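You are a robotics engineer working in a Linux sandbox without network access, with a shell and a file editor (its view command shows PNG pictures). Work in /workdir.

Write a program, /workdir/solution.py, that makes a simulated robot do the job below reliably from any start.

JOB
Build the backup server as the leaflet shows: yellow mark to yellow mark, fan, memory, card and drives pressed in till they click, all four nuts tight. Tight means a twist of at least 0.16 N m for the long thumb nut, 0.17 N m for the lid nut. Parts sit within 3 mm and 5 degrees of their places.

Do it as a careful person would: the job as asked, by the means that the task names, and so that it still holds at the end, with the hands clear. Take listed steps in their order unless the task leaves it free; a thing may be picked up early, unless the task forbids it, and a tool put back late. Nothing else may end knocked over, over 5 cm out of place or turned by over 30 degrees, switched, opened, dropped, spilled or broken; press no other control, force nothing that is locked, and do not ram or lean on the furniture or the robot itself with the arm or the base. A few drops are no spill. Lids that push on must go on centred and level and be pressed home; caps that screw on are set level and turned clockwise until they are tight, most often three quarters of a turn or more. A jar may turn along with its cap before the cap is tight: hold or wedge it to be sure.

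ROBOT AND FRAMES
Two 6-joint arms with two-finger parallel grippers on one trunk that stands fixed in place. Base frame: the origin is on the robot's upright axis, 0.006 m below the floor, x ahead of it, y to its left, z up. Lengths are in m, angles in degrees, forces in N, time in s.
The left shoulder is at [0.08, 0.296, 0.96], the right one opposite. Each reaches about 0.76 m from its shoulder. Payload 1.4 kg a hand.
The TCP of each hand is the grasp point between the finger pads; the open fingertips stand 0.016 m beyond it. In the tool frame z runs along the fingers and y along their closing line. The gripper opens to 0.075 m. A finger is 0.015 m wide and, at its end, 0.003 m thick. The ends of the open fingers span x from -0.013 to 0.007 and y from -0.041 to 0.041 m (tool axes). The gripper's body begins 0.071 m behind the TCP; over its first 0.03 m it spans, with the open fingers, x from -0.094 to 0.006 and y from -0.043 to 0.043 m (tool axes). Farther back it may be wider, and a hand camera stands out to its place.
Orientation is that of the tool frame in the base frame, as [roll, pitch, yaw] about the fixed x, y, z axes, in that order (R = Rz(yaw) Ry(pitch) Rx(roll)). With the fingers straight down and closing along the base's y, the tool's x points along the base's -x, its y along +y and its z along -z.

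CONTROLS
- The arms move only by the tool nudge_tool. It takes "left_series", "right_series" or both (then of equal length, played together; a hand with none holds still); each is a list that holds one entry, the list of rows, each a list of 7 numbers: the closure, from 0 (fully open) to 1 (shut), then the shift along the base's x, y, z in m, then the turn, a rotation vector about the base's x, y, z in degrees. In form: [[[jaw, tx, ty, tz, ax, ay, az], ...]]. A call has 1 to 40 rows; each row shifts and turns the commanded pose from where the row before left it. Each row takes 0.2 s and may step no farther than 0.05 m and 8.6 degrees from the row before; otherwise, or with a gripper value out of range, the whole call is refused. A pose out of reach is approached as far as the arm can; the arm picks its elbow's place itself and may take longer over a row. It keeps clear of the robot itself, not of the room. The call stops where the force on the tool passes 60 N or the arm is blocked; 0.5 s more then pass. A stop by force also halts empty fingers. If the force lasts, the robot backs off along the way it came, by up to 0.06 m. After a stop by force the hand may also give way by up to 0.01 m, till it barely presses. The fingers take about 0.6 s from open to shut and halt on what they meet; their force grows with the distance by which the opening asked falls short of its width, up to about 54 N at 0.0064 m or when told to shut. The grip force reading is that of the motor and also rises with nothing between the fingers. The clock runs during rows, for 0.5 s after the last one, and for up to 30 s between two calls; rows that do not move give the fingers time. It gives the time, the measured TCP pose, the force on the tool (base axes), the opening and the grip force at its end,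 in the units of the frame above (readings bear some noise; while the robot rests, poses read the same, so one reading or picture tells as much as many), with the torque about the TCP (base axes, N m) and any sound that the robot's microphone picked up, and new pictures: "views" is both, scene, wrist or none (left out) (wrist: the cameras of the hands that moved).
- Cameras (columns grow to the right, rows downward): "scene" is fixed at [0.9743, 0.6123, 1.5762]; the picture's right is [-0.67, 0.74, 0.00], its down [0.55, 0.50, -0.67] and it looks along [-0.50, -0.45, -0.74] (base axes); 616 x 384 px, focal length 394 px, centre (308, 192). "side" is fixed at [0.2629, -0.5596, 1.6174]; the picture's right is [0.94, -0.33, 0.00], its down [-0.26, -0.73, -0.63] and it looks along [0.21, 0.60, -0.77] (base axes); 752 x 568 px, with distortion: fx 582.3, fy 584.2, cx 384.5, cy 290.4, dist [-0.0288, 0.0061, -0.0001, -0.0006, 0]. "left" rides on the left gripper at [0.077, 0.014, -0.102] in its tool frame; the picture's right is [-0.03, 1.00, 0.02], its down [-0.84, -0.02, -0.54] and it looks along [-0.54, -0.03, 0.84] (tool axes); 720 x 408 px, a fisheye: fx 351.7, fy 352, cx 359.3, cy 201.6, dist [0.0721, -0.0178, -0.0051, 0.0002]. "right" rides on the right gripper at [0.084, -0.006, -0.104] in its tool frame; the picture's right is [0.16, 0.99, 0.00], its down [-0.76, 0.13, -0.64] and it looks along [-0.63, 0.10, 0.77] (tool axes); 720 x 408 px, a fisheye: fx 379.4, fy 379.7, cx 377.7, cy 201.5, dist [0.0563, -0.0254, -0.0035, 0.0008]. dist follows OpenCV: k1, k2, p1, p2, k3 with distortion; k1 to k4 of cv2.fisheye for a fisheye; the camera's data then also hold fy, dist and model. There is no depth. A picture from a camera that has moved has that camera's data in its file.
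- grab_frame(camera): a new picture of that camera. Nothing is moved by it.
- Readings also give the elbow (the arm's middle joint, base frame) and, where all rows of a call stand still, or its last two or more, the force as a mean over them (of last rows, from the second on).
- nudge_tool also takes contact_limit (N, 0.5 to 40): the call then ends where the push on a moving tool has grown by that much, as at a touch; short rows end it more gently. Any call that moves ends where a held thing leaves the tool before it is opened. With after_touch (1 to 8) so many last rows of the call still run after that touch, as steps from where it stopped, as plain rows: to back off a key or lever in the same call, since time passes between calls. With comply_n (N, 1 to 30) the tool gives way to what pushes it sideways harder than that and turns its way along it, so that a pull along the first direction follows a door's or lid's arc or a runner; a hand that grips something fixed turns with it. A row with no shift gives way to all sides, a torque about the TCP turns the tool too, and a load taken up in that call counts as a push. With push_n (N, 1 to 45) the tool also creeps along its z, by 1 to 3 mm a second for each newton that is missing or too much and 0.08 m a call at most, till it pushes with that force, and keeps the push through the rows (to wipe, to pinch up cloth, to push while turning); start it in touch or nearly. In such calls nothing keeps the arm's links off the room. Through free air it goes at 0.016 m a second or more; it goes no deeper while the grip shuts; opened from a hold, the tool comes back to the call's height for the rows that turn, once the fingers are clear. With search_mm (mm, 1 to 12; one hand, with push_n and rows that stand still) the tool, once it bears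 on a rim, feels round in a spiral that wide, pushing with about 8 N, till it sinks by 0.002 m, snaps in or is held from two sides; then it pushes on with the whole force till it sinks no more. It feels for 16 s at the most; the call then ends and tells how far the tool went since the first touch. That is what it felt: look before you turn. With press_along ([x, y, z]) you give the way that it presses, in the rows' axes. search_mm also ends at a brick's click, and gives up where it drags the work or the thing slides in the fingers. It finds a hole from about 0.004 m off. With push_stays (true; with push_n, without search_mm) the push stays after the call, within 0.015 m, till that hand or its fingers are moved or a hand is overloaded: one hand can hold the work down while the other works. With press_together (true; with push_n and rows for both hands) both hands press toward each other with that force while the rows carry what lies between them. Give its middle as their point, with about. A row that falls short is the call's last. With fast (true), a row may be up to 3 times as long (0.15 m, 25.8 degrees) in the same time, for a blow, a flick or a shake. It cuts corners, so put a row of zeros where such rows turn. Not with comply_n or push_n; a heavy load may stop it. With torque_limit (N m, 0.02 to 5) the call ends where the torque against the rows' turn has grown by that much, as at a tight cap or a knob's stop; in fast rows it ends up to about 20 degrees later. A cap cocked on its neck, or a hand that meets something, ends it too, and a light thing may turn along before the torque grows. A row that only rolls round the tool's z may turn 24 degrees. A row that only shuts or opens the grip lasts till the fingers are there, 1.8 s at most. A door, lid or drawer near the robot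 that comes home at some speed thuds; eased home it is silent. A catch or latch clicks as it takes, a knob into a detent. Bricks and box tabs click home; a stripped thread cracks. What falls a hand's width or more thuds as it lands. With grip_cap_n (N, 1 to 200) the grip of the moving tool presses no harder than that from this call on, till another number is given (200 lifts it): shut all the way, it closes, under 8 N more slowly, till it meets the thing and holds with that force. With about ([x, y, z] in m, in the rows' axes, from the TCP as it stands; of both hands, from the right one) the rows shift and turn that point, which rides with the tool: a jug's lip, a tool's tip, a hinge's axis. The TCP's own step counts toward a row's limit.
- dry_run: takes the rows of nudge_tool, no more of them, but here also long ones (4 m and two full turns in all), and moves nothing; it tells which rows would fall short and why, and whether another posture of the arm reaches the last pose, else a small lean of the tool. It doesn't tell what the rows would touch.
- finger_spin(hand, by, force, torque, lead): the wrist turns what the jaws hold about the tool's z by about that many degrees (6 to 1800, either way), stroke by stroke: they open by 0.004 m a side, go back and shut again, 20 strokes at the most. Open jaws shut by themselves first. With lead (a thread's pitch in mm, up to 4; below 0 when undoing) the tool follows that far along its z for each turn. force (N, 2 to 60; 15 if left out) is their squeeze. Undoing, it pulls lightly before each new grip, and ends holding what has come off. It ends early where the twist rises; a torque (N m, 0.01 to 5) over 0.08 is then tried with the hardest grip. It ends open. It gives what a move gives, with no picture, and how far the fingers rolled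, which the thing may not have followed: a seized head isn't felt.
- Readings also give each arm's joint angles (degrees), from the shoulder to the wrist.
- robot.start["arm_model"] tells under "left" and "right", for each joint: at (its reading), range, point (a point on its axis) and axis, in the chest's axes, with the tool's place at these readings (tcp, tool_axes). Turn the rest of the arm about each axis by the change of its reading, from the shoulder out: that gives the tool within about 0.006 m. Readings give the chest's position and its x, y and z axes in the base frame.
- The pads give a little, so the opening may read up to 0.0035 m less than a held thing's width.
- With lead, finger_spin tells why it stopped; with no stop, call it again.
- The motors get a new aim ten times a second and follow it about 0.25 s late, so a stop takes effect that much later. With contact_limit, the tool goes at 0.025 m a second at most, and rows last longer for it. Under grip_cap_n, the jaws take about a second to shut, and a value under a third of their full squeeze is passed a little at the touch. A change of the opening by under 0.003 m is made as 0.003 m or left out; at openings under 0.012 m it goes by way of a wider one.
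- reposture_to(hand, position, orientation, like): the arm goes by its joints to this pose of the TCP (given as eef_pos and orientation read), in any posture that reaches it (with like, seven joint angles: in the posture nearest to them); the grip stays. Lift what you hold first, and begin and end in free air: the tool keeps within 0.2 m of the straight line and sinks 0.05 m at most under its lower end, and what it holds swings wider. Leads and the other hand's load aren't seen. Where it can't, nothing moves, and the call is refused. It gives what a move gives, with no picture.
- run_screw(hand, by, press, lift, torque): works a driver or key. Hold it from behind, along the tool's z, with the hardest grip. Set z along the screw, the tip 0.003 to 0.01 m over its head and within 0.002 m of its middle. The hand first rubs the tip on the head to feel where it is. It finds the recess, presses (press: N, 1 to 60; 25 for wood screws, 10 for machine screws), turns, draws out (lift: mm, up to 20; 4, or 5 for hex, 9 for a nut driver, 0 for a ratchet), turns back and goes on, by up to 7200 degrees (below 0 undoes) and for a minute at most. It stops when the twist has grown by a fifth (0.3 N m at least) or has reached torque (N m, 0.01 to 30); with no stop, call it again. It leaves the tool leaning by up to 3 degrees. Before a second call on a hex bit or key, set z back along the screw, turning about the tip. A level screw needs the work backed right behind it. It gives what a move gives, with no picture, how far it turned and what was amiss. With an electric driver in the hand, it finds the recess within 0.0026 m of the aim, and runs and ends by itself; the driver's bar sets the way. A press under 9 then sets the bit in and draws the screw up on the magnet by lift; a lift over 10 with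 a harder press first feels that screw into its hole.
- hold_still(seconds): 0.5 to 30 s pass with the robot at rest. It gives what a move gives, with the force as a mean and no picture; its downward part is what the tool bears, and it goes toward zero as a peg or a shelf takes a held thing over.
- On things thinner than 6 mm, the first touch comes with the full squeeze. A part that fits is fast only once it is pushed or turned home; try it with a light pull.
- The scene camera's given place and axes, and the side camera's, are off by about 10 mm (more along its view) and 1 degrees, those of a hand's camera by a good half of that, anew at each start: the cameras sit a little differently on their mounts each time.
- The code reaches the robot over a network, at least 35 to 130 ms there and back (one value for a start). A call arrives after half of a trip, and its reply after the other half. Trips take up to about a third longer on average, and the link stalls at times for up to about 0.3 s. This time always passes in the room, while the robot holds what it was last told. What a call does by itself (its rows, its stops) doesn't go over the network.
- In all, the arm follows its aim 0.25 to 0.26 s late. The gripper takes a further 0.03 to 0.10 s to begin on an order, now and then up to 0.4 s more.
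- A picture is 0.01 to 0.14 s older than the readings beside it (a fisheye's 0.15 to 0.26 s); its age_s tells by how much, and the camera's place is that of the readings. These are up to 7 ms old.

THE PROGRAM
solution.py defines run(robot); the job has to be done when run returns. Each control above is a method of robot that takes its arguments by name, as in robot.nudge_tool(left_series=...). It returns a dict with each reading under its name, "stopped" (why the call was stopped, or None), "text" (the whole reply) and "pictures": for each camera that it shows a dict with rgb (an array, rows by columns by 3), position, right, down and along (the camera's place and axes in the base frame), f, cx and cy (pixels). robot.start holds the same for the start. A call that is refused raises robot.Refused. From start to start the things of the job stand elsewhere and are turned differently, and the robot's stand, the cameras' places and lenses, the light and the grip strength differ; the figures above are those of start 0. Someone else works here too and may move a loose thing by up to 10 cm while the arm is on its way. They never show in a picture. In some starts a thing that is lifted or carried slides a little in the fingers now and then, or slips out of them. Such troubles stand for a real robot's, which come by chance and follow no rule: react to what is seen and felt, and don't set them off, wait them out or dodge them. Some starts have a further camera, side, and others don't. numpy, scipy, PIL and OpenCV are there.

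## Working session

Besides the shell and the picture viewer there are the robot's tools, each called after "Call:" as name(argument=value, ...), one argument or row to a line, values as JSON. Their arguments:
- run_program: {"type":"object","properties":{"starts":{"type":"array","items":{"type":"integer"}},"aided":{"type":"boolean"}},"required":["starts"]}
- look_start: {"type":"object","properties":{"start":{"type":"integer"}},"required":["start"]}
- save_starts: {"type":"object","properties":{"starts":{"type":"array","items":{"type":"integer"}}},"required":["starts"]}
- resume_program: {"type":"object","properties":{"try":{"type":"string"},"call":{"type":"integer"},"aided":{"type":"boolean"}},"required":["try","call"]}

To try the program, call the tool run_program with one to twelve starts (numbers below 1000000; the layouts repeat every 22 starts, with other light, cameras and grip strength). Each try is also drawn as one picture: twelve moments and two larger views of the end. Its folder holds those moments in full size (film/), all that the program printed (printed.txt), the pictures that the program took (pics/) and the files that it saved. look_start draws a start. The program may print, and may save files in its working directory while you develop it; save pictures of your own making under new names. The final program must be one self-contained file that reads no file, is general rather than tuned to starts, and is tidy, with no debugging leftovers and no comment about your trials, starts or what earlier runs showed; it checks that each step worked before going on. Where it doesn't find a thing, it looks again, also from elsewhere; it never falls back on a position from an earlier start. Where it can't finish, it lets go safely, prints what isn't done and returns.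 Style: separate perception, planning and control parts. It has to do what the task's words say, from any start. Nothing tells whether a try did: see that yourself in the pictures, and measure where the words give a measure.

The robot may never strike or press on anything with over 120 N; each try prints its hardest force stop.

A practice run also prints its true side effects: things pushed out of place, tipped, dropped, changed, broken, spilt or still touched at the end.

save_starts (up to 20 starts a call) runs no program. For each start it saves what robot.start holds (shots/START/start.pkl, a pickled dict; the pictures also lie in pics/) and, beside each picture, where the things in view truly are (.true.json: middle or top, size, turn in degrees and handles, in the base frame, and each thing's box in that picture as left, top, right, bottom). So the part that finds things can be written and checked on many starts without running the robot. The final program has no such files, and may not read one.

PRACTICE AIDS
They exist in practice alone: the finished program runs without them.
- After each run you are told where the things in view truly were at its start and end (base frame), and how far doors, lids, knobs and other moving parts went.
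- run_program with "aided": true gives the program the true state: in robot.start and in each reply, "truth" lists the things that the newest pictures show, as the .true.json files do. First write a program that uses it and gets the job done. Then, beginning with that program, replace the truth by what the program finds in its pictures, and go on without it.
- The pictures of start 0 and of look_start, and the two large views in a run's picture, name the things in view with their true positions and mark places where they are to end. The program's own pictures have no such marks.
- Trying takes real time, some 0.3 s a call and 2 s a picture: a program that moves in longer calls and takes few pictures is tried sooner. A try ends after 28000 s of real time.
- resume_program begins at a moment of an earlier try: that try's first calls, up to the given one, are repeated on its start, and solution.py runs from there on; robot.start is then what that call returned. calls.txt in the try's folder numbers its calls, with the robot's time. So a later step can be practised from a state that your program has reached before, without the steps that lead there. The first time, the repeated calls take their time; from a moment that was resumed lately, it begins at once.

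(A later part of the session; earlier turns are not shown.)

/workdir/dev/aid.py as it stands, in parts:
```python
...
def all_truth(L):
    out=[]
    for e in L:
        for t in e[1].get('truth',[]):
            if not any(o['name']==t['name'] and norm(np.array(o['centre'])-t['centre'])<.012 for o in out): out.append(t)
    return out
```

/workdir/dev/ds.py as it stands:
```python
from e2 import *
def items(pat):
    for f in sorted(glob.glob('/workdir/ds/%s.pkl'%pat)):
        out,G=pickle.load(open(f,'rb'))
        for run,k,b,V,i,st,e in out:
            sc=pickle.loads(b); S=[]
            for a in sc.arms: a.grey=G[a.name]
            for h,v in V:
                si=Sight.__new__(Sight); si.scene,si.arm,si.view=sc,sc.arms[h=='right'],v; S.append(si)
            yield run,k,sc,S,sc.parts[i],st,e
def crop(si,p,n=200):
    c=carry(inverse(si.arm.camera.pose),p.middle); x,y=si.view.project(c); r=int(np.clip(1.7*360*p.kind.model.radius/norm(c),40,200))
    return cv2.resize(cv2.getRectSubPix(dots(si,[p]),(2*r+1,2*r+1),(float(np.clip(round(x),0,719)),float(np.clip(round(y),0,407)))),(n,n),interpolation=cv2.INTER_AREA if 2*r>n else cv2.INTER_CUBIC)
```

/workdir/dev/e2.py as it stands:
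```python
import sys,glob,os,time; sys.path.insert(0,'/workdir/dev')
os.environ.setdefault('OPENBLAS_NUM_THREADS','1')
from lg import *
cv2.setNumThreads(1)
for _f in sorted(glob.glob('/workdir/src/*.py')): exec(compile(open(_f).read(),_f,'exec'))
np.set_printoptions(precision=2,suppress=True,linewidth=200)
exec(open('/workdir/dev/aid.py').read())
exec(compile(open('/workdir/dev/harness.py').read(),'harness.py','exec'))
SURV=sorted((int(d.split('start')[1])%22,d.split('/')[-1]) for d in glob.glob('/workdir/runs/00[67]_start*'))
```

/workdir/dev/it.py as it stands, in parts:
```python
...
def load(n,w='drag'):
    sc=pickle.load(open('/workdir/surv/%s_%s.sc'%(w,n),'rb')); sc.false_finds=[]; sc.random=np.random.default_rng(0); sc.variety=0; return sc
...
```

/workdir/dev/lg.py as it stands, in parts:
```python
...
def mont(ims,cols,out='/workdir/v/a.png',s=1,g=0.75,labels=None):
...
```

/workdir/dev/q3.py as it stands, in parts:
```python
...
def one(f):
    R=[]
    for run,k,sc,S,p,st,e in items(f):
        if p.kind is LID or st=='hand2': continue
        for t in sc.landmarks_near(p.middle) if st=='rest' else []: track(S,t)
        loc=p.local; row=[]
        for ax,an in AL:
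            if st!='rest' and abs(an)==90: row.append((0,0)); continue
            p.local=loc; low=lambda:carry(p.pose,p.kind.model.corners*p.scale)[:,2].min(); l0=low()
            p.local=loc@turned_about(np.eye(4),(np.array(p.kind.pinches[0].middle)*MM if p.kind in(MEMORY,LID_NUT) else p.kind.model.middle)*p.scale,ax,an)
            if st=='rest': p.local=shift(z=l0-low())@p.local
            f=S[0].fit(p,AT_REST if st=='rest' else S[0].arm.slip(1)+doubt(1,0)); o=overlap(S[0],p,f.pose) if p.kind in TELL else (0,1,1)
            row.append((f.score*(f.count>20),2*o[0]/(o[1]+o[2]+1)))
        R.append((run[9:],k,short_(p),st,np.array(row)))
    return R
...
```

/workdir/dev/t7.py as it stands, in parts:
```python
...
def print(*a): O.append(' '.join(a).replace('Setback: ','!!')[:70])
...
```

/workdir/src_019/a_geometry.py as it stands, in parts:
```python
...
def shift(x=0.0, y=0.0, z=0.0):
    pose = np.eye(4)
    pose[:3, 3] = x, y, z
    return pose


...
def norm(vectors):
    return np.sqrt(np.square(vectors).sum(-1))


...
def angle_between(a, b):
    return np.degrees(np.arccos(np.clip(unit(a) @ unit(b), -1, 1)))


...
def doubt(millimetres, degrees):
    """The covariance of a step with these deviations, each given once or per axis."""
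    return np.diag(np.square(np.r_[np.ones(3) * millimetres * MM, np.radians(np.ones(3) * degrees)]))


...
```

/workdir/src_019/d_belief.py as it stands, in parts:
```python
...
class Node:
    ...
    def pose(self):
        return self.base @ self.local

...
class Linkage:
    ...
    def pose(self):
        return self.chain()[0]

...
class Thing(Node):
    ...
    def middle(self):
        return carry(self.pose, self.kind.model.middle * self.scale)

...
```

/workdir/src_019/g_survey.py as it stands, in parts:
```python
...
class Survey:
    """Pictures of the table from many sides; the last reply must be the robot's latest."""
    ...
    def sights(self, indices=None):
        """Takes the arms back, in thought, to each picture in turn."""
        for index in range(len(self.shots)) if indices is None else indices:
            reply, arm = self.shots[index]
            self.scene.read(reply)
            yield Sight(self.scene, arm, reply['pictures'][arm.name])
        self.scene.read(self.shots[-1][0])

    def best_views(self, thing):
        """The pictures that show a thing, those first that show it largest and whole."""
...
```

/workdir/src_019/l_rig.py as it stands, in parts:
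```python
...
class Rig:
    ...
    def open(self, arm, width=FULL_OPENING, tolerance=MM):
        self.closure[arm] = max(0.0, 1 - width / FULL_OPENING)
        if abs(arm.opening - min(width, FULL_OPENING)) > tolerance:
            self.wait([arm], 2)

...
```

```bash
cd /workdir/dev; sed -i "s/if p.kind is LID or st=='hand2': continue/if p.kind is LID or st=='hand2' or (st!='rest' and not S[0].arm.load): continue/" q3.py; time python q3.py
```

```text
600
105 1675 card rest [0.26 0.37] y- [0.79 0.89]
94 608 card rest [0.12 0.33] y+ [0.72 0.9 ]
128 782 card rest [0.8  0.75] zz [0.83 0.4 ]
131 1004 card rest [0.63 0.8 ] zz [0.71 0.43]
100 811 drive hand1 [0.81 0.  ] yy [0.86 0.  ]
100 887 drive hand1 [0.86 0.  ] yy [0.9 0. ]
104 827 drive hand1 [0.33 0.  ] xx [0.77 0.  ]
89 1016 drive hand1 [0.63 0.  ] yy [0.73 0.  ]
89 1126 drive hand1 [0.73 0.46] yy [1. 0.]
91 810 drive hand1 [0.72 0.  ] xx [0.86 0.  ]
91 853 drive hand1 [0.61 0.  ] yy [0.72 0.  ]
94 793 drive hand1 [0.83 0.01] yy [0.88 0.  ]
97 759 drive hand1 [0.67 0.  ] xx [0.76 0.  ]
97 803 drive hand1 [0.68 0.01] yy [0.78 0.  ]
114 1477 drive hand1 [0.71 0.  ] yy [0.77 0.  ]
117 1016 drive hand1 [0.35 0.  ] xx [0.51 0.  ]
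125 831 drive hand1 [0.65 0.01] xx [0.96 0.  ]
125 872 drive hand1 [0.73 0.02] xx [0.78 0.  ]
129 968 drive hand1 [0.43 0.  ] yy [0.82 0.  ]
129 1012 drive hand1 [0.88 0.01] xx [0.94 0.  ]
131 1145 drive hand1 [0.84 0.14] xx [0.87 0.  ]
100 797 drive rest [0.78 0.  ] yy [0.83 0.  ]
100 876 drive rest [0.85 0.  ] yy [0.88 0.  ]
88 972 drive rest [0.87 0.  ] yy [0.89 0.  ]
89 1003 drive rest [0.72 0.29] xx [0.75 0.  ]
89 1112 drive rest [0.48 0.  ] yy [0.6 0. ]
91 839 drive rest [0.96 0.  ] xx [0.99 0.  ]
97 745 drive rest [0.79 0.06] xx [0.97 0.01]
98 998 drive rest [0.91 0.  ] xx [0.93 0.  ]
98 1050 drive rest [0.76 0.35] yy [0.85 0.  ]
112 1262 drive rest [0.81 0.  ] xx [0.86 0.  ]
118 849 drive rest [0.63 0.48] xx [0.83 0.  ]
118 887 drive rest [0.82 0.08] xx [0.94 0.  ]
131 1133 drive rest [0.65 0.26] yy [0.88 0.  ]
131 1174 drive rest [0.88 0.18] yy [0.95 0.  ]
100 426 fan hand1 [0.82 0.  ] xx [0.94 0.  ]
100 437 fan hand1 [0.73 0.  ] yy [0.78 0.  ]
100 447 fan hand1 [0.72 0.  ] yy [0.74 0.  ]
100 513 fan hand1 [0.8 0. ] xx [0.83 0.  ]
89 565 fan hand1 [0.71 0.  ] xx [0.83 0.  ]
94 433 fan hand1 [0.58 0.  ] yy [0.89 0.  ]
98 591 fan hand1 [0.82 0.  ] xx [0.87 0.  ]
98 689 fan hand1 [0.77 0.  ] xx [0.86 0.  ]
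99 453 fan hand1 [0.66 0.  ] yy [0.87 0.  ]
112 638 fan hand1 [0.82 0.  ] xx [0.92 0.  ]
114 760 fan hand1 [0.7 0. ] yy [0.89 0.  ]
114 902 fan hand1 [0.75 0.  ] xx [0.8 0. ]
114 928 fan hand1 [0.73 0.  ] yy [0.8 0. ]
117 649 fan hand1 [0.65 0.  ] xx [0.86 0.  ]
118 614 fan hand1 [0.84 0.  ] xx [0.91 0.  ]
128 638 fan hand1 [0.59 0.  ] yy [0.77 0.  ]
131 730 fan hand1 [0.8 0. ] xx [0.87 0.  ]
100 413 fan rest [0.85 0.  ] xx [0.93 0.  ]
100 460 fan rest [0.79 0.  ] xx [0.85 0.  ]
89 551 fan rest [0.52 0.  ] xx [0.59 0.  ]
89 649 fan rest [0.71 0.  ] yy [0.84 0.  ]
91 457 fan rest [0.78 0.  ] yy [0.98 0.  ]
97 549 fan rest [0.84 0.  ] xx [0.89 0.  ]
98 579 fan rest [0.47 0.  ] yy [0.74 0.  ]
99 442 fan rest [0.4 0. ] xx [0.76 0.  ]
112 627 fan rest [0.45 0.  ] xx [0.72 0.  ]
114 749 fan rest [0.71 0.  ] yy [0.75 0.  ]
114 914 fan rest [0.54 0.  ] yy [0.8 0. ]
117 636 fan rest [0.86 0.  ] yy [0.94 0.  ]
118 600 fan rest [0.67 0.  ] yy [0.77 0.  ]
128 44 fan rest [0.88 0.  ] yy [0.96 0.  ]
131 719 fan rest [0.9 0. ] xx [0.97 0.  ]
105 945 modul hand1 [0.58 0.83] zz [0.62 0.6 ]
99 532 modul hand1 [0.56 0.91] zz [0.59 0.74]
117 737 modul hand1 [0.57 0.88] zz [0.64 0.69]
104 531 modul rest [0.95 0.94] zz [1.  0.9]
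105 932 modul rest [0.71 0.85] zz [0.74 0.76]
89 789 modul rest [0.74 0.56] x- [0.84 0.89]
89 791 modul rest [0.74 0.85] zz [0.79 0.79]
89 868 modul rest [0.49 0.36] x+ [0.8  0.94]
114 997 modul rest [0.67 0.51] x- [0.89 0.9 ]
114 1076 modul rest [0.77 0.96] xx [0.8  0.96]
128 664 modul rest [0.49 0.52] zz [0.75 0.51]
128 717 modul rest [0.72 0.6 ] x- [0.76 0.92]
131 869 modul rest [0.63 0.78] zz [0.8  0.45]
100 32 nut hand1 [0.82 0.  ] xx [0.87 0.  ]
91 1063 nut hand1 [0.87 0.  ] yy [0.9 0. ]
94 1026 nut hand1 [0.84 0.  ] xx [0.95 0.  ]
97 30 nut hand1 [0.92 0.  ] yy [0.95 0.  ]
97 1008 nut hand1 [0.92 0.  ] yy [0.98 0.  ]
98 270 nut hand1 [0.76 0.68] xx [0.98 0.65]
114 410 nut hand1 [0.61 0.92] yy [0.81 0.89]
118 1220 nut hand1 [0.91 0.  ] yy [0.95 0.  ]
128 60 nut hand1 [0.87 0.  ] yy [0.91 0.  ]
100 43 nut rest [0.75 0.  ] yy [0.8 0. ]
105 214 nut rest [0.   0.29] x- [0.54 0.12]
91 19 nut rest [0.72 0.  ] xx [0.79 0.  ]
91 1049 nut rest [0.77 0.  ] yy [0.83 0.  ]
94 898 nut rest [0.65 0.  ] xx [0.75 0.  ]
97 40 nut rest [0.77 0.  ] yy [0.84 0.  ]
98 1261 nut rest [0.88 0.  ] xx [0.92 0.  ]
99 41 nut rest [0.78 0.  ] xx [0.81 0.  ]
117 1147 nut rest [0.81 0.  ] xx [0.85 0.  ]
118 71 nut rest [0. 0.] y- [0.86 0.  ]
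118 1206 nut rest [0.87 0.  ] yy [0.89 0.  ]
128 72 nut rest [0.82 0.  ] xx [0.84 0.  ]
131 361 nut rest [0.15 0.48] y+ [0.64 0.93]
131 1374 nut rest [0.62 0.  ] yy [0.7 0. ]
125 82 proce hand1 [0.87 0.74] xx [0.97 0.33]
104 151 proce rest [0.95 0.85] xx [0.98 0.43]
104 478 proce rest [0. 0.] zz [0.87 0.  ]
98 75 proce rest [0.98 0.82] xx [1.  0.4]
118 181 proce rest [0.97 0.78] xx [1.  0.4]
118 411 proce rest [0. 0.] y- [0.86 0.  ]
118 545 proce rest [0. 0.] y- [0.52 0.04]
129 100 proce rest [0.96 0.85] xx [1.   0.42]
real	1m16.231s
user	2m24.529s
sys	0m0.792s
```

```bash
cd /workdir; cat src/i_grasps.py src/j_itinerary.py
```

```text
# =============================================================================
# Planning: grasps
# =============================================================================

# Tool poses in a thing's axes, the widths between the fingers, and how much worse than the best each is.
Grasps = namedtuple('Grasps', 'poses widths costs')
Hold = namedtuple('Hold', 'arm pose width')
APPROACH = 0.035
PICK_SPREAD, RELEASE_SPREAD = 0.016, 0.007
THIN = MEMORY, CARD
ON_EDGE = *THIN, DRIVE


@lru_cache(maxsize=None)
def grasps_of(arm, kind, scale):
    """All the ways in which the hand can close on a kind of thing."""
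    rows = []
    for (middle, width, line, bites, cost), sign, lean in pairs(kind.pinches, SIDES, range(-180, 180, 10)):
        along = turn(line, lean)[:3, :3] @ (-X if line is Z else -Z)
        for rank, bite in enumerate(bites):
            pose = shift(*np.array(middle) * scale * MM + along * (bite * MM - FINGER_REACH))
            pose[:3, :3] = np.array([np.cross(sign * line, along), sign * line, along]).T
            if sign > 0 or not kind.round:
                rows.append((pose, width * scale * MM, cost + 0.5 * rank))
    poses, widths, costs = map(np.array, zip(*rows))
    body = [Body(kind.model, np.eye(4), scale)]
    free = hand_gaps(arm, poses, widths + 3 * MM, body) > -0.5 * MM
    for back in 0.5 * APPROACH, APPROACH:
        free &= hand_gaps(arm, poses @ shift(z=-back), widths + PICK_SPREAD, body) > 0
    return Grasps(poses[free], widths[free], costs[free])


def crowding_costs(arm, poses, costs, openings, bodies, squeeze=0.0):
    """The costs of tool poses (any array of them), raised by how little room there is to come to them."""
    openings, costs = np.broadcast_to(openings, poses.shape[:-2]), costs + np.zeros(poses.shape[:-2])
    for back in 0, 0.7 * APPROACH:
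        left = np.isfinite(costs)
        costs[left] += np.where(hand_gaps(arm, poses[left] @ shift(z=-back), openings[left], bodies) > -squeeze, 0, np.inf)
    left = np.isfinite(costs)
    costs[left] += np.logaddexp(0, -hand_gaps(arm, poses[left], openings[left], bodies, 0.16) / (2.5 * MM))
    return costs


def holding_costs(arm, poses, openings, bodies, rise, squeeze=0.0):
    """How awkward tool poses are to come to, to close or open at, and to rise from."""
    costs = strain(arm, poses) + 0.3 * (strain(arm, poses @ shift(z=-APPROACH), 0.2) + strain(arm, shift(z=rise) @ poses, 0.2))
    return crowding_costs(arm, poses, costs, openings, bodies + [OFF_LIMITS], squeeze)


def slant(poses):
    """How far the fingers are from pointing straight down, in degrees."""
    return np.degrees(np.arccos(np.clip(-poses[..., 2, 2], -1, 1)))


def grasps_for(arm, thing):
    return grasps_of(arm, thing.kind, round(thing.scale * 50) / 50)


def present_hold(arm):
    return Hold(arm, inverse(arm.load.local), arm.opening + 2 * MM)


def twins_of(thing):
    """The turns that leave a thing as it is; a round one's begin where its y is level."""
    up = thing.pose[2, :3]
    return thing.kind.twins @ turn(Z, heading(up) if thing.kind.round else 0)


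def squared(kind, local):
    """The pose, in the tool's axes, that a part takes when the pads close on it at a slant."""
    faces = local[:3, :3] * np.sign(local[1, :3])
    face = unit(Y - local[1, 2] * local[:3, 2]) if kind.round else faces[:, faces[1].argmax()]
    pinched = PADS if abs(face @ local[:3, 2]) > 0.7 else PADS - face * ((PADS - local[:3, 3]) @ face)
    return shift(y=-pinched[1]) @ turned_about(local, pinched, unit(np.cross(face, Y)), angle_between(face, Y))


def opening_for(width):
    return np.minimum(1.15 * width + PICK_SPREAD, FULL_OPENING)


def pick_costs(scene, arm, part, without=()):
    """For each grasp the cost of taking the part from where it lies, and the tool's pose in the part's axes.

    Where the arm cannot come square to the part, it may come tipped or turned a little: the part then gives."""
    grasps, bodies = grasps_for(arm, part), scene.bodies(without=[part, *without])
    costs, poses = np.full(len(grasps.costs), np.inf), grasps.poses.copy()
    pads = part.pose @ twins_of(part)[:, None] @ grasps.poses @ shift(*PADS)
    stiffness = 4 if part.kind is PROCESSOR else 2.5 if part.kind in ON_EDGE else 0.7
    skews = sorted((stiffness * ((tip / 8) ** 2 + (twist / 9) ** 2), tip, twist) for tip, twist in pairs(range(-24, 25, 8), range(-24, 25, 12)))
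    for extra, tip, twist in skews:
        if costs.min() > extra + 2:
            trials = turn(Z, twist) @ pads @ turn(X, tip)
            trials[..., 3] = pads[..., 3]
            trials = trials @ shift(*-PADS)
            found = holding_costs(arm, trials, opening_for(grasps.widths), bodies, 0.035) + np.square(slant(trials) / 60) + extra
            better = found.min(0) < costs
            costs[better], poses[better] = found.min(0)[better], inverse(part.pose) @ trials[found.argmin(0), range(len(costs))][better]
    return scene.varied(costs + grasps.costs), poses


def leverage_costs(seat, poses):
    """How much worse a part goes into its seat with each grasp than with one straight over its middle."""
    off_centre = norm(carry(poses, [FINGERTIPS])[:, 0, :2])
    below_rim = np.maximum(seat.depth - carry(poses, BLADE_CORNERS)[..., 2].min(1) / MM, 0)
    pressing = (off_centre / 0.024) ** (4 if seat.kind in THIN else 2) + np.square(below_rim)
    return np.square(slant(poses) / 18) + (seat.kind is FAN) * (slant(poses) / 32) ** 4 + seat.clicks * pressing


def seat_costs(scene, arm, part, seat, poses, widths):
    """For each twin of the part and each grasp the cost of putting the part into the seat."""
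    tools = scene.seat_pose(seat) @ part.kind.twins[:, None] @ poses
    costs = holding_costs(arm, tools, widths + RELEASE_SPREAD, scene.bodies(without=[part]), (seat.depth + 15) * MM, 3 * MM)
    return costs + leverage_costs(seat, poses)


def widest_stroke(scene, nut, seat):
    """The hold on a nut, and the falling angles about its stud, with which a hand can turn it farthest at a go."""
    bodies, pinch = scene.bodies(without=[nut]), nut.kind.pinches[0]
    angles, options = np.arange(720, 0, -15), []
    for arm, lean in pairs(scene.arms, (0, 8, 16, 25, 34, 42)):
        tips = (pinch.middle[2] * scene.scale - pinch.bites[0]) * MM
        hold = Hold(arm, shift(z=tips) @ turn(Y, 180 - lean) @ shift((3.5 - 0.2 * lean) * MM, 0, -FINGER_REACH),
                    pinch.width * scene.scale * MM)
        poses = scene.seat_pose(seat) @ turn(Z, angles) @ hold.pose
        costs, own = holding_costs(arm, poses, hold.width + PICK_SPREAD, bodies, 0.01), scene.varied(lean / 8)
        for first, last in itertools.combinations(range(len(angles)), 2):
            options.append((own + costs[first:last + 1].sum() / 3 - (last - first), hold, angles[first:last + 1]))
    cost, hold, angles = cheapest(options)
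    if not np.isfinite(cost):
        raise Setback(f'no hand can turn the {nut.kind.name}')
    return hold, angles


def touch_on(scene, part, seat, aside=np.zeros(3)):
    """The hold in which shut fingertips stand best on the top of a part, crosswise if it is narrow."""
    top = shift(*aside + part.kind.model.corners[:, 2].max() * scene.scale * Z)
    poses = top @ turn(Z, range(0, 360, 15))[:, None] @ turn(Y, range(150, 211, 10)) @ shift(z=-FINGER_REACH)
    poses, bodies = poses.reshape(-1, 4, 4), scene.bodies(without=[part])
    costs = np.array([holding_costs(arm, part.pose @ poses, 0.0, bodies, 0.02) for arm in scene.arms])
    costs += np.square(slant(poses) / 12) + 2 * np.square(poses[:, :3, 0] @ unit(np.array(seat.slot, float)))
    if not np.isfinite(costs.min()):
        raise Setback(f'no hand gets to the top of the {part.kind.name}')
    side, index = np.unravel_index(costs.argmin(), costs.shape)
    return Hold(scene.arms[side], poses[index], 0.0)


# =============================================================================
# Planning: a part's way to its seat, by way of the table or the other hand if need be
# =============================================================================

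DETOUR = 6.0
SEAT, STAND, LAY, HAND_OVER = 'seat', 'stand', 'lay', 'hand over'
# The cost of the whole way, the hold it begins with, what is done first, and with which twin, resting pose or hold.
Move = namedtuple('Move', 'cost hold action target')
DETOURS = {STAND: (SINK, FAN, LID, THUMB_NUT, LID_NUT), LAY: (THUMB_NUT, LID_NUT), HAND_OVER: (PROCESSOR, SINK, FAN, *ON_EDGE)}
AROUND_HAND = np.moveaxis(np.mgrid[-160:170:6, -110:110:6, -290:80:6], 0, -1).astype(np.float32) * MM


def reach_costs(arm, places):
    """How awkward it is to take hold of something at each of these places from above."""
    tilts = np.arange(0, 60, 8)
    poses = turn(Z, heading((places - arm.linkage.root).T))[:, None] @ turn(Y, 180 - tilts)
    poses[..., :3, 3] = places[:, None] + 0.04 * Z
    return (strain(arm, poses) + np.square(tilts / 16)).min(1)


def resting_poses(scene, part, giver, takers, bodies, lie):
    """Poses in which the giver can leave a part in the open for one of the takers, and how cramped each is."""
    def disc(radius):
        return cv2.getStructuringElement(cv2.MORPH_ELLIPSE, (2 * int(radius / CELL) + 1,) * 2)

    heights, outline = ground(bodies, CHART + scene.table.pose[:3, 3]), carry(lie, part.kind.model.skin) * (1, 1, 0)
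    level = cv2.morphologyEx(heights, cv2.MORPH_GRADIENT, disc(min(outline.max(0)[:2].min(), 0.05) + 0.02)) < 1.5 * MM
    server = [thing.body() for thing in (scene.frame, scene.lid) if thing.found and thing is not part]
    floor = (heights < scene.table.pose[2, 3] + 0.01) & (ground(server, CHART) == 0) & (scene.overhang(CHART) < 0)
    if scene.lid.parent is scene.frame:
        floor |= abs(heights - scene.lid.pose[2, 3]) < 6 * MM
    aside, boards = CHART @ scene.edge[:3, 1], [thing.middle @ scene.edge[:3, 1] for thing in scene.things[:3] if thing.found]
    cells = 3 * np.argwhere((level & floor & (aside > min(boards) - 0.1) & (aside < max(boards) + 0.1))[::3, ::3])
    places = (CHART + heights[..., None] * Z)[tuple(cells.T)]
    turns = turn(Z, range(0, 360, 15))
    feet = places[:, None, None] + carry(turns, thinned(outline, 0.012))
    under = np.ravel_multi_index(np.rint((feet - CHART[0, 0]) / CELL).astype(int).T[:2], heights.shape, 'clip').T
    costs = np.exp(np.minimum(scene.overhang(feet).max(-1) / 0.012 + 3, 9))
    for margin, weight in (0.01, 3000), (0.028, 80), (0.055, 25):
        costs += weight * np.maximum(cv2.dilate(heights, disc(margin)).ravel()[under].max(-1) - places[:, 2:] - MM, 0)
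    taking = np.min([reach_costs(arm, places) + grasps.costs.min() for arm, grasps in takers.items()], 0)
    chosen = []
    for index in np.argsort(costs.min(1) + taking + 0.4 * reach_costs(giver, places))[:400]:
        if len(chosen) < 10 and all(norm(places[index] - places[other]) > 0.035 for other in chosen):
            chosen.append(index)
    if not chosen:
        raise Setback(f'there is no room to set the {part.kind.name} down')
    poses = np.array([shift(*places[index]) for index in chosen])[:, None] @ turns @ lie
    return poses.reshape(-1, 4, 4), costs[chosen].ravel()


def set_down_costs(scene, arm, part, poses, widths, takers, bodies, lie=np.eye(4)):
    """For each grasp the least cost of leaving the part for one of the takers' grasps, and the resting pose for that."""
    rests, costs = resting_poses(scene, part, arm, takers, bodies, lie)
    taking = []
    for taker, (grasps, spans, onward) in takers.items():
        onward = onward + np.square(slant(lie @ grasps) / 60)
        best = np.argsort(onward)[:16]
        taking.append(onward[best] + holding_costs(taker, rests[:, None] @ grasps[best], opening_for(spans[best]), bodies, 0.035))
    costs = scene.varied(costs + np.hstack(taking).min(1))
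    rests, costs = (array[costs <= costs.min() + 12] for array in (rests, costs))
    costs = costs[:, None] + holding_costs(arm, rests[:, None] @ poses, widths + PICK_SPREAD, bodies, 0.025, MM)
    return costs.min(0) + np.square(slant(lie @ poses) / 40), rests[costs.argmin(0)]


def grasps_all_round(arm, part):
    """The grasps on a part; those on a round one from four sides."""
    (poses, widths, costs), sides = grasps_for(arm, part), turn(Z, range(0, 360, 90 if part.kind.round else 360))
    return Grasps((sides[:, None] @ poses).reshape(-1, 4, 4), *np.tile([widths, costs], len(sides)))


@lru_cache(maxsize=None)
def room_round(arm):
    """The gap to the half-open hand, at each point of a grid in the tool's axes."""
    room = np.ones(AROUND_HAND.shape[:3], np.float32)
    for sphere in hand_spheres(arm, 24).astype(np.float32):
        room = np.minimum(room, norm(AROUND_HAND - sphere[:3]) - 1.35 * sphere[3])
    return room


def meeting_poses(scene):
    """Poses, turned every way, that a part may have between the two hands."""
    random, poses = np.random.default_rng(0), np.tile(np.eye(4), (6000, 1, 1))
    poses[:, :3, :3] = Rotation.from_quat(random.standard_normal((len(poses), 4))).as_matrix()
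    poses[:, :3, 3] = random.uniform((0.3, -0.1, 0.17), (0.48, 0.1, 0.26), (len(poses), 3))
    return scene.table.pose @ poses


def meeting_ease(scene, arm, poses):
    """How easily (0 to 1) the arm holds a part, for each grasp and each meeting pose."""
    meetings = meeting_poses(scene)
    costs = [strain(arm, meetings @ pose) + 0.3 * strain(arm, meetings @ (pose @ shift(z=-APPROACH))) for pose in poses]
    return np.exp(-0.6 * np.float32(costs))


def meeting_pose(scene, giving, taking):
    """Where a part can best pass from one hold to the other, if anywhere."""
    holds, bodies = (giving, taking), scene.bodies(without=[giving.arm.load]) + [OFF_LIMITS]
    ease = np.prod([meeting_ease(scene, hold.arm, [hold.pose])[0] for hold in holds], 0)
    for pose in meeting_poses(scene)[np.argsort(-ease)[:min(np.count_nonzero(ease), 60)]]:
        a, b = (arm_spheres(arm, arm.linkage.angles_for(pose @ grasp @ [shift(), shift(z=-APPROACH)]), opening_for(width), False)
                for arm, grasp, width in holds)
        if gaps(np.hstack([a, b]), bodies).min() > 0.02 and sphere_gaps(a, b[0]).min() > 0:
            return pose
    return None


class Itinerary:
    """What it costs to get a part into a seat from any grasp: at once, by setting it down, or by handing it over."""

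    def __init__(self, scene, part, seat):
        self.scene, self.part, self.seat = scene, part, seat
        self.grasps, self.direct = {arm: grasps_all_round(arm, part) for arm in scene.arms}, {}
        for arm in scene.arms:
            poses, widths, costs = grasps_for(arm, part)
            self.direct[arm] = np.resize(self.seating(arm, poses, widths)[0] + costs, len(self.grasps[arm].costs))
        self.least = min(costs.min() for costs in self.direct.values())

    def seating(self, arm, poses, widths):
        """For each grasp the cost of seating the part with it, and the twin of the seat for that."""
        costs = seat_costs(self.scene, arm, self.part, self.seat, poses, widths)
        return costs.min(0), self.part.kind.twins[costs.argmin(0)]

    @cached_property
    def ease(self):
        return {arm: meeting_ease(self.scene, arm, grasps.poses) for arm, grasps in self.grasps.items()}

    def handovers(self, arm, poses, ease):
        """The cost of passing the part from each of these grasps to each of the other hand's."""
        other, rows = self.scene.other(arm), []
        for pose in poses:
            spheres = placed(hand_spheres(other, 24), inverse(pose) @ self.grasps[other].poses)
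            cells = np.moveaxis(spheres[..., :3] - AROUND_HAND[0, 0, 0], -1, 0) / (6 * MM)
            rows.append((map_coordinates(room_round(arm), cells, order=1, cval=1) - 1.35 * spheres[..., 3]).min(1))
        choice = ease @ self.ease[other].T
        costs = DETOUR + 8 * np.exp(-np.array(rows) / (7 * MM)) + 1 / (choice + 0.01)
        return np.where((np.array(rows) > 3 * MM) & (choice > 0.1), costs, np.inf)

    @cached_property
    def relayed(self):
        """For each grasp the cost of getting to the seat with up to two handovers."""
        left, right = self.scene.arms
        links, costs = self.handovers(left, self.grasps[left].poses, self.ease[left]), self.direct
        for _ in range(2):
            onward = {left: (links + costs[right]).min(1), right: (links.T + costs[left]).min(1)}
            costs = {arm: np.minimum(self.direct[arm], self.grasps[arm].costs + onward[arm]) for arm in onward}
        return costs

    def handing_over(self, arm, poses, widths):
        """For each grasp the cost of getting to the seat by way of the other hand, and that hand's hold."""
        other = self.scene.other(arm)
        costs = self.handovers(arm, poses, meeting_ease(self.scene, arm, poses)) + self.relayed[other]
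        return costs.min(1), [Hold(other, self.grasps[other].poses[k], self.grasps[other].widths[k]) for k in costs.argmin(1)]

    def standing(self, arm, poses, widths):
        """For each grasp the cost of getting to the seat by standing the part somewhere, and the resting pose."""
        takers = {taker: grasps._replace(costs=self.direct[taker] + DETOUR) for taker, grasps in self.grasps.items()}
        return set_down_costs(self.scene, arm, self.part, poses, widths, takers, self.scene.bodies(without=[self.part]))

    def laying(self, arm, poses, widths):
        """The same for a nut that is first laid on its side, so that it can be taken at a slant and then stood up."""
        part, onward = self.part, self.least + 2 * DETOUR + 4
        takers = {taker: grasps._replace(costs=np.where(abs(slant(grasps.poses) - 45) < 6, grasps.costs + onward, np.inf))
                  for taker, grasps in self.grasps.items()}
        radius, _, length = part.kind.model.corners.max(0) * part.scale
        lie, spins = shift(-length / 2, 0, radius) @ turn(Y, 90), turn(Z, -heading(poses[:, :3, 2].T))
        costs, rests = set_down_costs(self.scene, arm, part, spins @ poses, widths, takers, self.scene.bodies(without=[part]), lie)
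        return costs, rests @ spins

    def moves(self, action, arm, grasps):
        """The moves of one sort from these grasps, the best first."""
        poses, widths, costs = grasps
        held = inverse([squared(self.part.kind, local) for local in inverse(poses)])
        onward = {SEAT: self.seating, STAND: self.standing, LAY: self.laying, HAND_OVER: self.handing_over}[action]
        further, targets = onward(arm, held, widths)
        for k in np.argsort(costs + further)[:min(np.isfinite(costs + further).sum(), 12)]:
            if action != HAND_OVER or meeting_pose(self.scene, Hold(arm, held[k], widths[k]), targets[k]) is not None:
                yield Move(costs[k] + further[k], Hold(arm, poses[k], widths[k]), action, targets[k])

    def best_move(self, starts):
        """The best first move from any of these grasps, given for each arm."""
        moves = [Move(np.inf, None, None, None)]
        floor = self.least + min((grasps.costs.min() for grasps in starts.values()), default=np.inf)
        for (action, detours), arm in pairs(((SEAT, 0), (STAND, 1.2), (HAND_OVER, 2), (LAY, 3)), starts):
            if cheapest(moves).cost > floor + detours * DETOUR and (action == SEAT or self.part.kind in DETOURS[action]):
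                moves += itertools.islice(self.moves(action, arm, starts[arm]), 1)
        return cheapest(moves)

    def best_hold(self):
        """The hold that is best in the seat itself."""
        if not np.isfinite(self.least):
            raise Setback(f'no hand gets to the {self.part.kind.name} in its seat')
        arm = min(self.direct, key=lambda arm: self.direct[arm].min())
        best = self.scene.varied(self.direct[arm]).argmin()
        return Hold(arm, self.grasps[arm].poses[best], self.grasps[arm].widths[best])

    def from_rest(self):
        starts = {}
        for arm in self.scene.arms:
            costs, poses = pick_costs(self.scene, arm, self.part)
            able = np.isfinite(costs)
            if able.any():
                starts[arm] = Grasps(poses[able], grasps_for(arm, self.part).widths[able], costs[able])
        return self.best_move(starts)

    def from_hold(self, hold):
        return self.best_move({hold.arm: Grasps(hold.pose[None], np.array([hold.width]), np.zeros(1))})
```

```bash
cd /workdir/dev; ls ../surv | tr '\n' ' '; time python ac.py a12 a14 a17 a18 a20 a21
```

```text
a00.pkl a01.pkl a02.pkl a03.pkl a04.pkl a05.pkl a06.pkl a07.pkl a08.pkl a09.pkl a10.pkl a11.pkl a12.pkl a13.pkl a14.pkl a15.pkl a16.pkl a17.pkl a18.pkl a19.pkl a20.pkl a21.pkl b01.pkl b03.pkl b08.pkl b09.pkl b11.pkl b15.pkl b32.pkl b41.pkl drag_a00.sc drag_a01.sc drag_a02.sc drag_a03.sc drag_a04.sc drag_a05.sc drag_a06.sc drag_a07.sc drag_a08.sc drag_a09.sc drag_a10.sc drag_a11.sc drag_a12.sc drag_a13.sc drag_a14.sc drag_a15.sc drag_a16.sc drag_a17.sc drag_a18.sc drag_a19.sc drag_a20.sc drag_a21.sc found_a00.sc found_a01.sc found_a02.sc found_a03.sc found_a04.sc found_a05.sc found_a06.sc found_a07.sc found_a08.sc found_a09.sc found_a10.sc found_a11.sc found_a12.sc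 found_a13.sc found_a14.sc found_a15.sc found_a16.sc found_a17.sc found_a18.sc found_a19.sc found_a20.sc found_a21.sc found_b01.sc found_b03.sc found_b08.sc found_b09.sc found_b11.sc found_b15.sc found_b32.sc found_b41.sc a12 cpu 8+20
   lid nut 344mm 1° | 0.00:5/87 0.00:9/157 0.47:3/64 0.51:2/92 0.61:5/2  | g 0.46:5/87 0.46:9/157 0.45:4/68
a14 cpu 9+27
   heat sink 999mm 0° | 0.20:204/53 0.05:200/83 0.29:204/7 0.15:200/23 0.2 | g 0.42:204/53 0.38:200/83 0.37:204/7
a17 cpu 9+20
   long thumb nut 2mm 85° | 0.93:1/85 0.96:2/85 | g 0.53:5/97 0.52:4/140 0.50:7/40
   long thumb nut 5mm 145° | 0.90:4/145 0.93:5/145 | g 0.52:4/140 0.50:7/40 0.47:14/27
   processor fan 18mm 6° | 0.61:17/25 0.59:15/7 0.36:14/29 0.47:25/20 0.37:39 | g 0.31:19/33 0.29:19/9 0.28:14/29
a18 cpu 8+25
   long thumb nut 3mm 11° | 0.47:7/172 0.77:4/11 0.49:14/172 0.35:14/98 0.58:9 | g 0.66:4/167 0.64:4/13 0.63:10/159
a20 cpu 7+24
   long thumb nut 4mm 139° | 0.62:4/139 0.36:7/23 0.65:6/140 0.35:19/97 0.29:11 | g 0.67:7/142 0.58:7/23 0.54:13/170
a21 cpu 8+17
   lid nut 13mm 1° | 0.77:2/0 0.52:5/89 0.58:3/89 0.70:1/88 0.94:15/1 0 | g 0.53:1/0 0.51:1/180 0.47:4/90

server frame    6 d 0.0 a 0.0/0.0 fit 0.83/0.80 col 0.00/0.00 n 2.0
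parts board     6 d 2.2 a 0.4/0.8 fit 0.85/0.78 col 0.00/0.00 n 2.0
lid board       6 d 8.5 a 0.6/1.1 fit 0.97/0.94 col 0.00/0.00 n 2.2
processor       6 d 2.3 a 1.1/1.3 fit 0.98/0.97 col 0.36/0.30 n 2.2
heat sink       5 d 3.8 a 0.9/1.4 fit 0.90/0.86 col 0.42/0.35 n 5.6
long thumb nut  8 d 3.0 a 1.6/5.3 fit 0.88/0.65 col 0.64/0.56 n 8.4
processor fan   5 d 4.3 a 1.4/2.8 fit 0.82/0.74 col 0.48/0.31 n 10.2
memory module   12 d 1.8 a 2.5/7.4 fit 0.92/0.87 col 0.28/0.22 n 5.4
network card    6 d 1.8 a 1.4/2.2 fit 0.75/0.63 col 0.29/0.25 n 30.5
backup drive    12 d 2.1 a 0.9/2.3 fit 0.82/0.68 col 0.33/0.24 n 13.8
server lid      6 d 1.8 a 0.4/0.9 fit 0.99/0.97 col 0.00/0.00 n 2.0
lid nut         10 d 1.9 a 1.0/1.5 fit 0.92/0.84 col 0.58/0.46 n 4.3
real	1m37.146s
user	3m3.362s
sys	0m0.502s
```

```bash
cd /workdir/dev; cat > q4.py <<'E'
from ds import *
ims=[];Ls=[]
for a in sys.argv[1:]:
    n,w=a.split(':'); w=w.replace('_',' ')
    L,ref=pickle.load(open('../surv/%s.pkl'%n,'rb')); T=all_truth([(0,r) for r in L]); sc=pickle.load(open('../surv/found_%s.sc'%n,'rb')); S=Survey(sc,L)
    print(n,[(np.round(t['centre'],3).tolist(),t['tilt']) for t in T if t['name'].endswith(w)])
    for p in sc.parts:
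        if p.kind.name.endswith(w):
            t=min((t for t in T if t['name'].endswith(w)),key=lambda t:norm(p.middle-t['centre']))
            if not p.found: p.put(sc.table,shift(*t['centre']),doubt(1,1))
            print('  ',p.middle.round(3),round(angle_between(p.pose[:3,2],Z)))
            for si in S.sights(S.best_views(p)[:4]): ims.append(crop(si,p,160)); Ls.append(a)
mont(ims,8,labels=Ls)
E
python q4.py a17:thumb_nut a18:thumb_nut a20:thumb_nut a21:lid_nut a17:fan a14:sink a12:lid_nut
```

```text
a17 [([0.483, -0.453, 0.764], 88), ([0.535, -0.447, 0.764], 88)]
   [ 0.54 -0.44  0.77] 87
   [ 0.48 -0.45  0.76] 89
a18 [([0.518, -0.37, 0.753], 88), ([0.549, -0.387, 0.753], 88)]
   [ 0.51 -0.36  0.76] 87
   [ 0.55 -0.38  0.76] 90
a20 [([0.452, -0.235, 0.762], 0), ([0.529, -0.21, 0.748], 88)]
   [ 0.46 -0.24  0.77] 1
   [ 0.54 -0.21  0.76] 89
a21 [([0.517, 0.49, 0.748], 0), ([0.397, 0.126, 0.748], 0)]
   [0.52 0.49 0.75] 1
   [0.51 0.48 0.76] 1
a17 [([0.681, -0.455, 0.759], 8)]
   [ 0.69 -0.45  0.76] 4
a14 [([0.226, -0.497, 0.756], 0)]
   [ 0.23 -0.5   0.77] 0
a12 [([0.304, 0.558, 0.747], 85), ([0.264, 0.159, 0.745], 0)]
   [0.26 0.16 0.75] 1
   [0.57 0.3  0.74] 1
```

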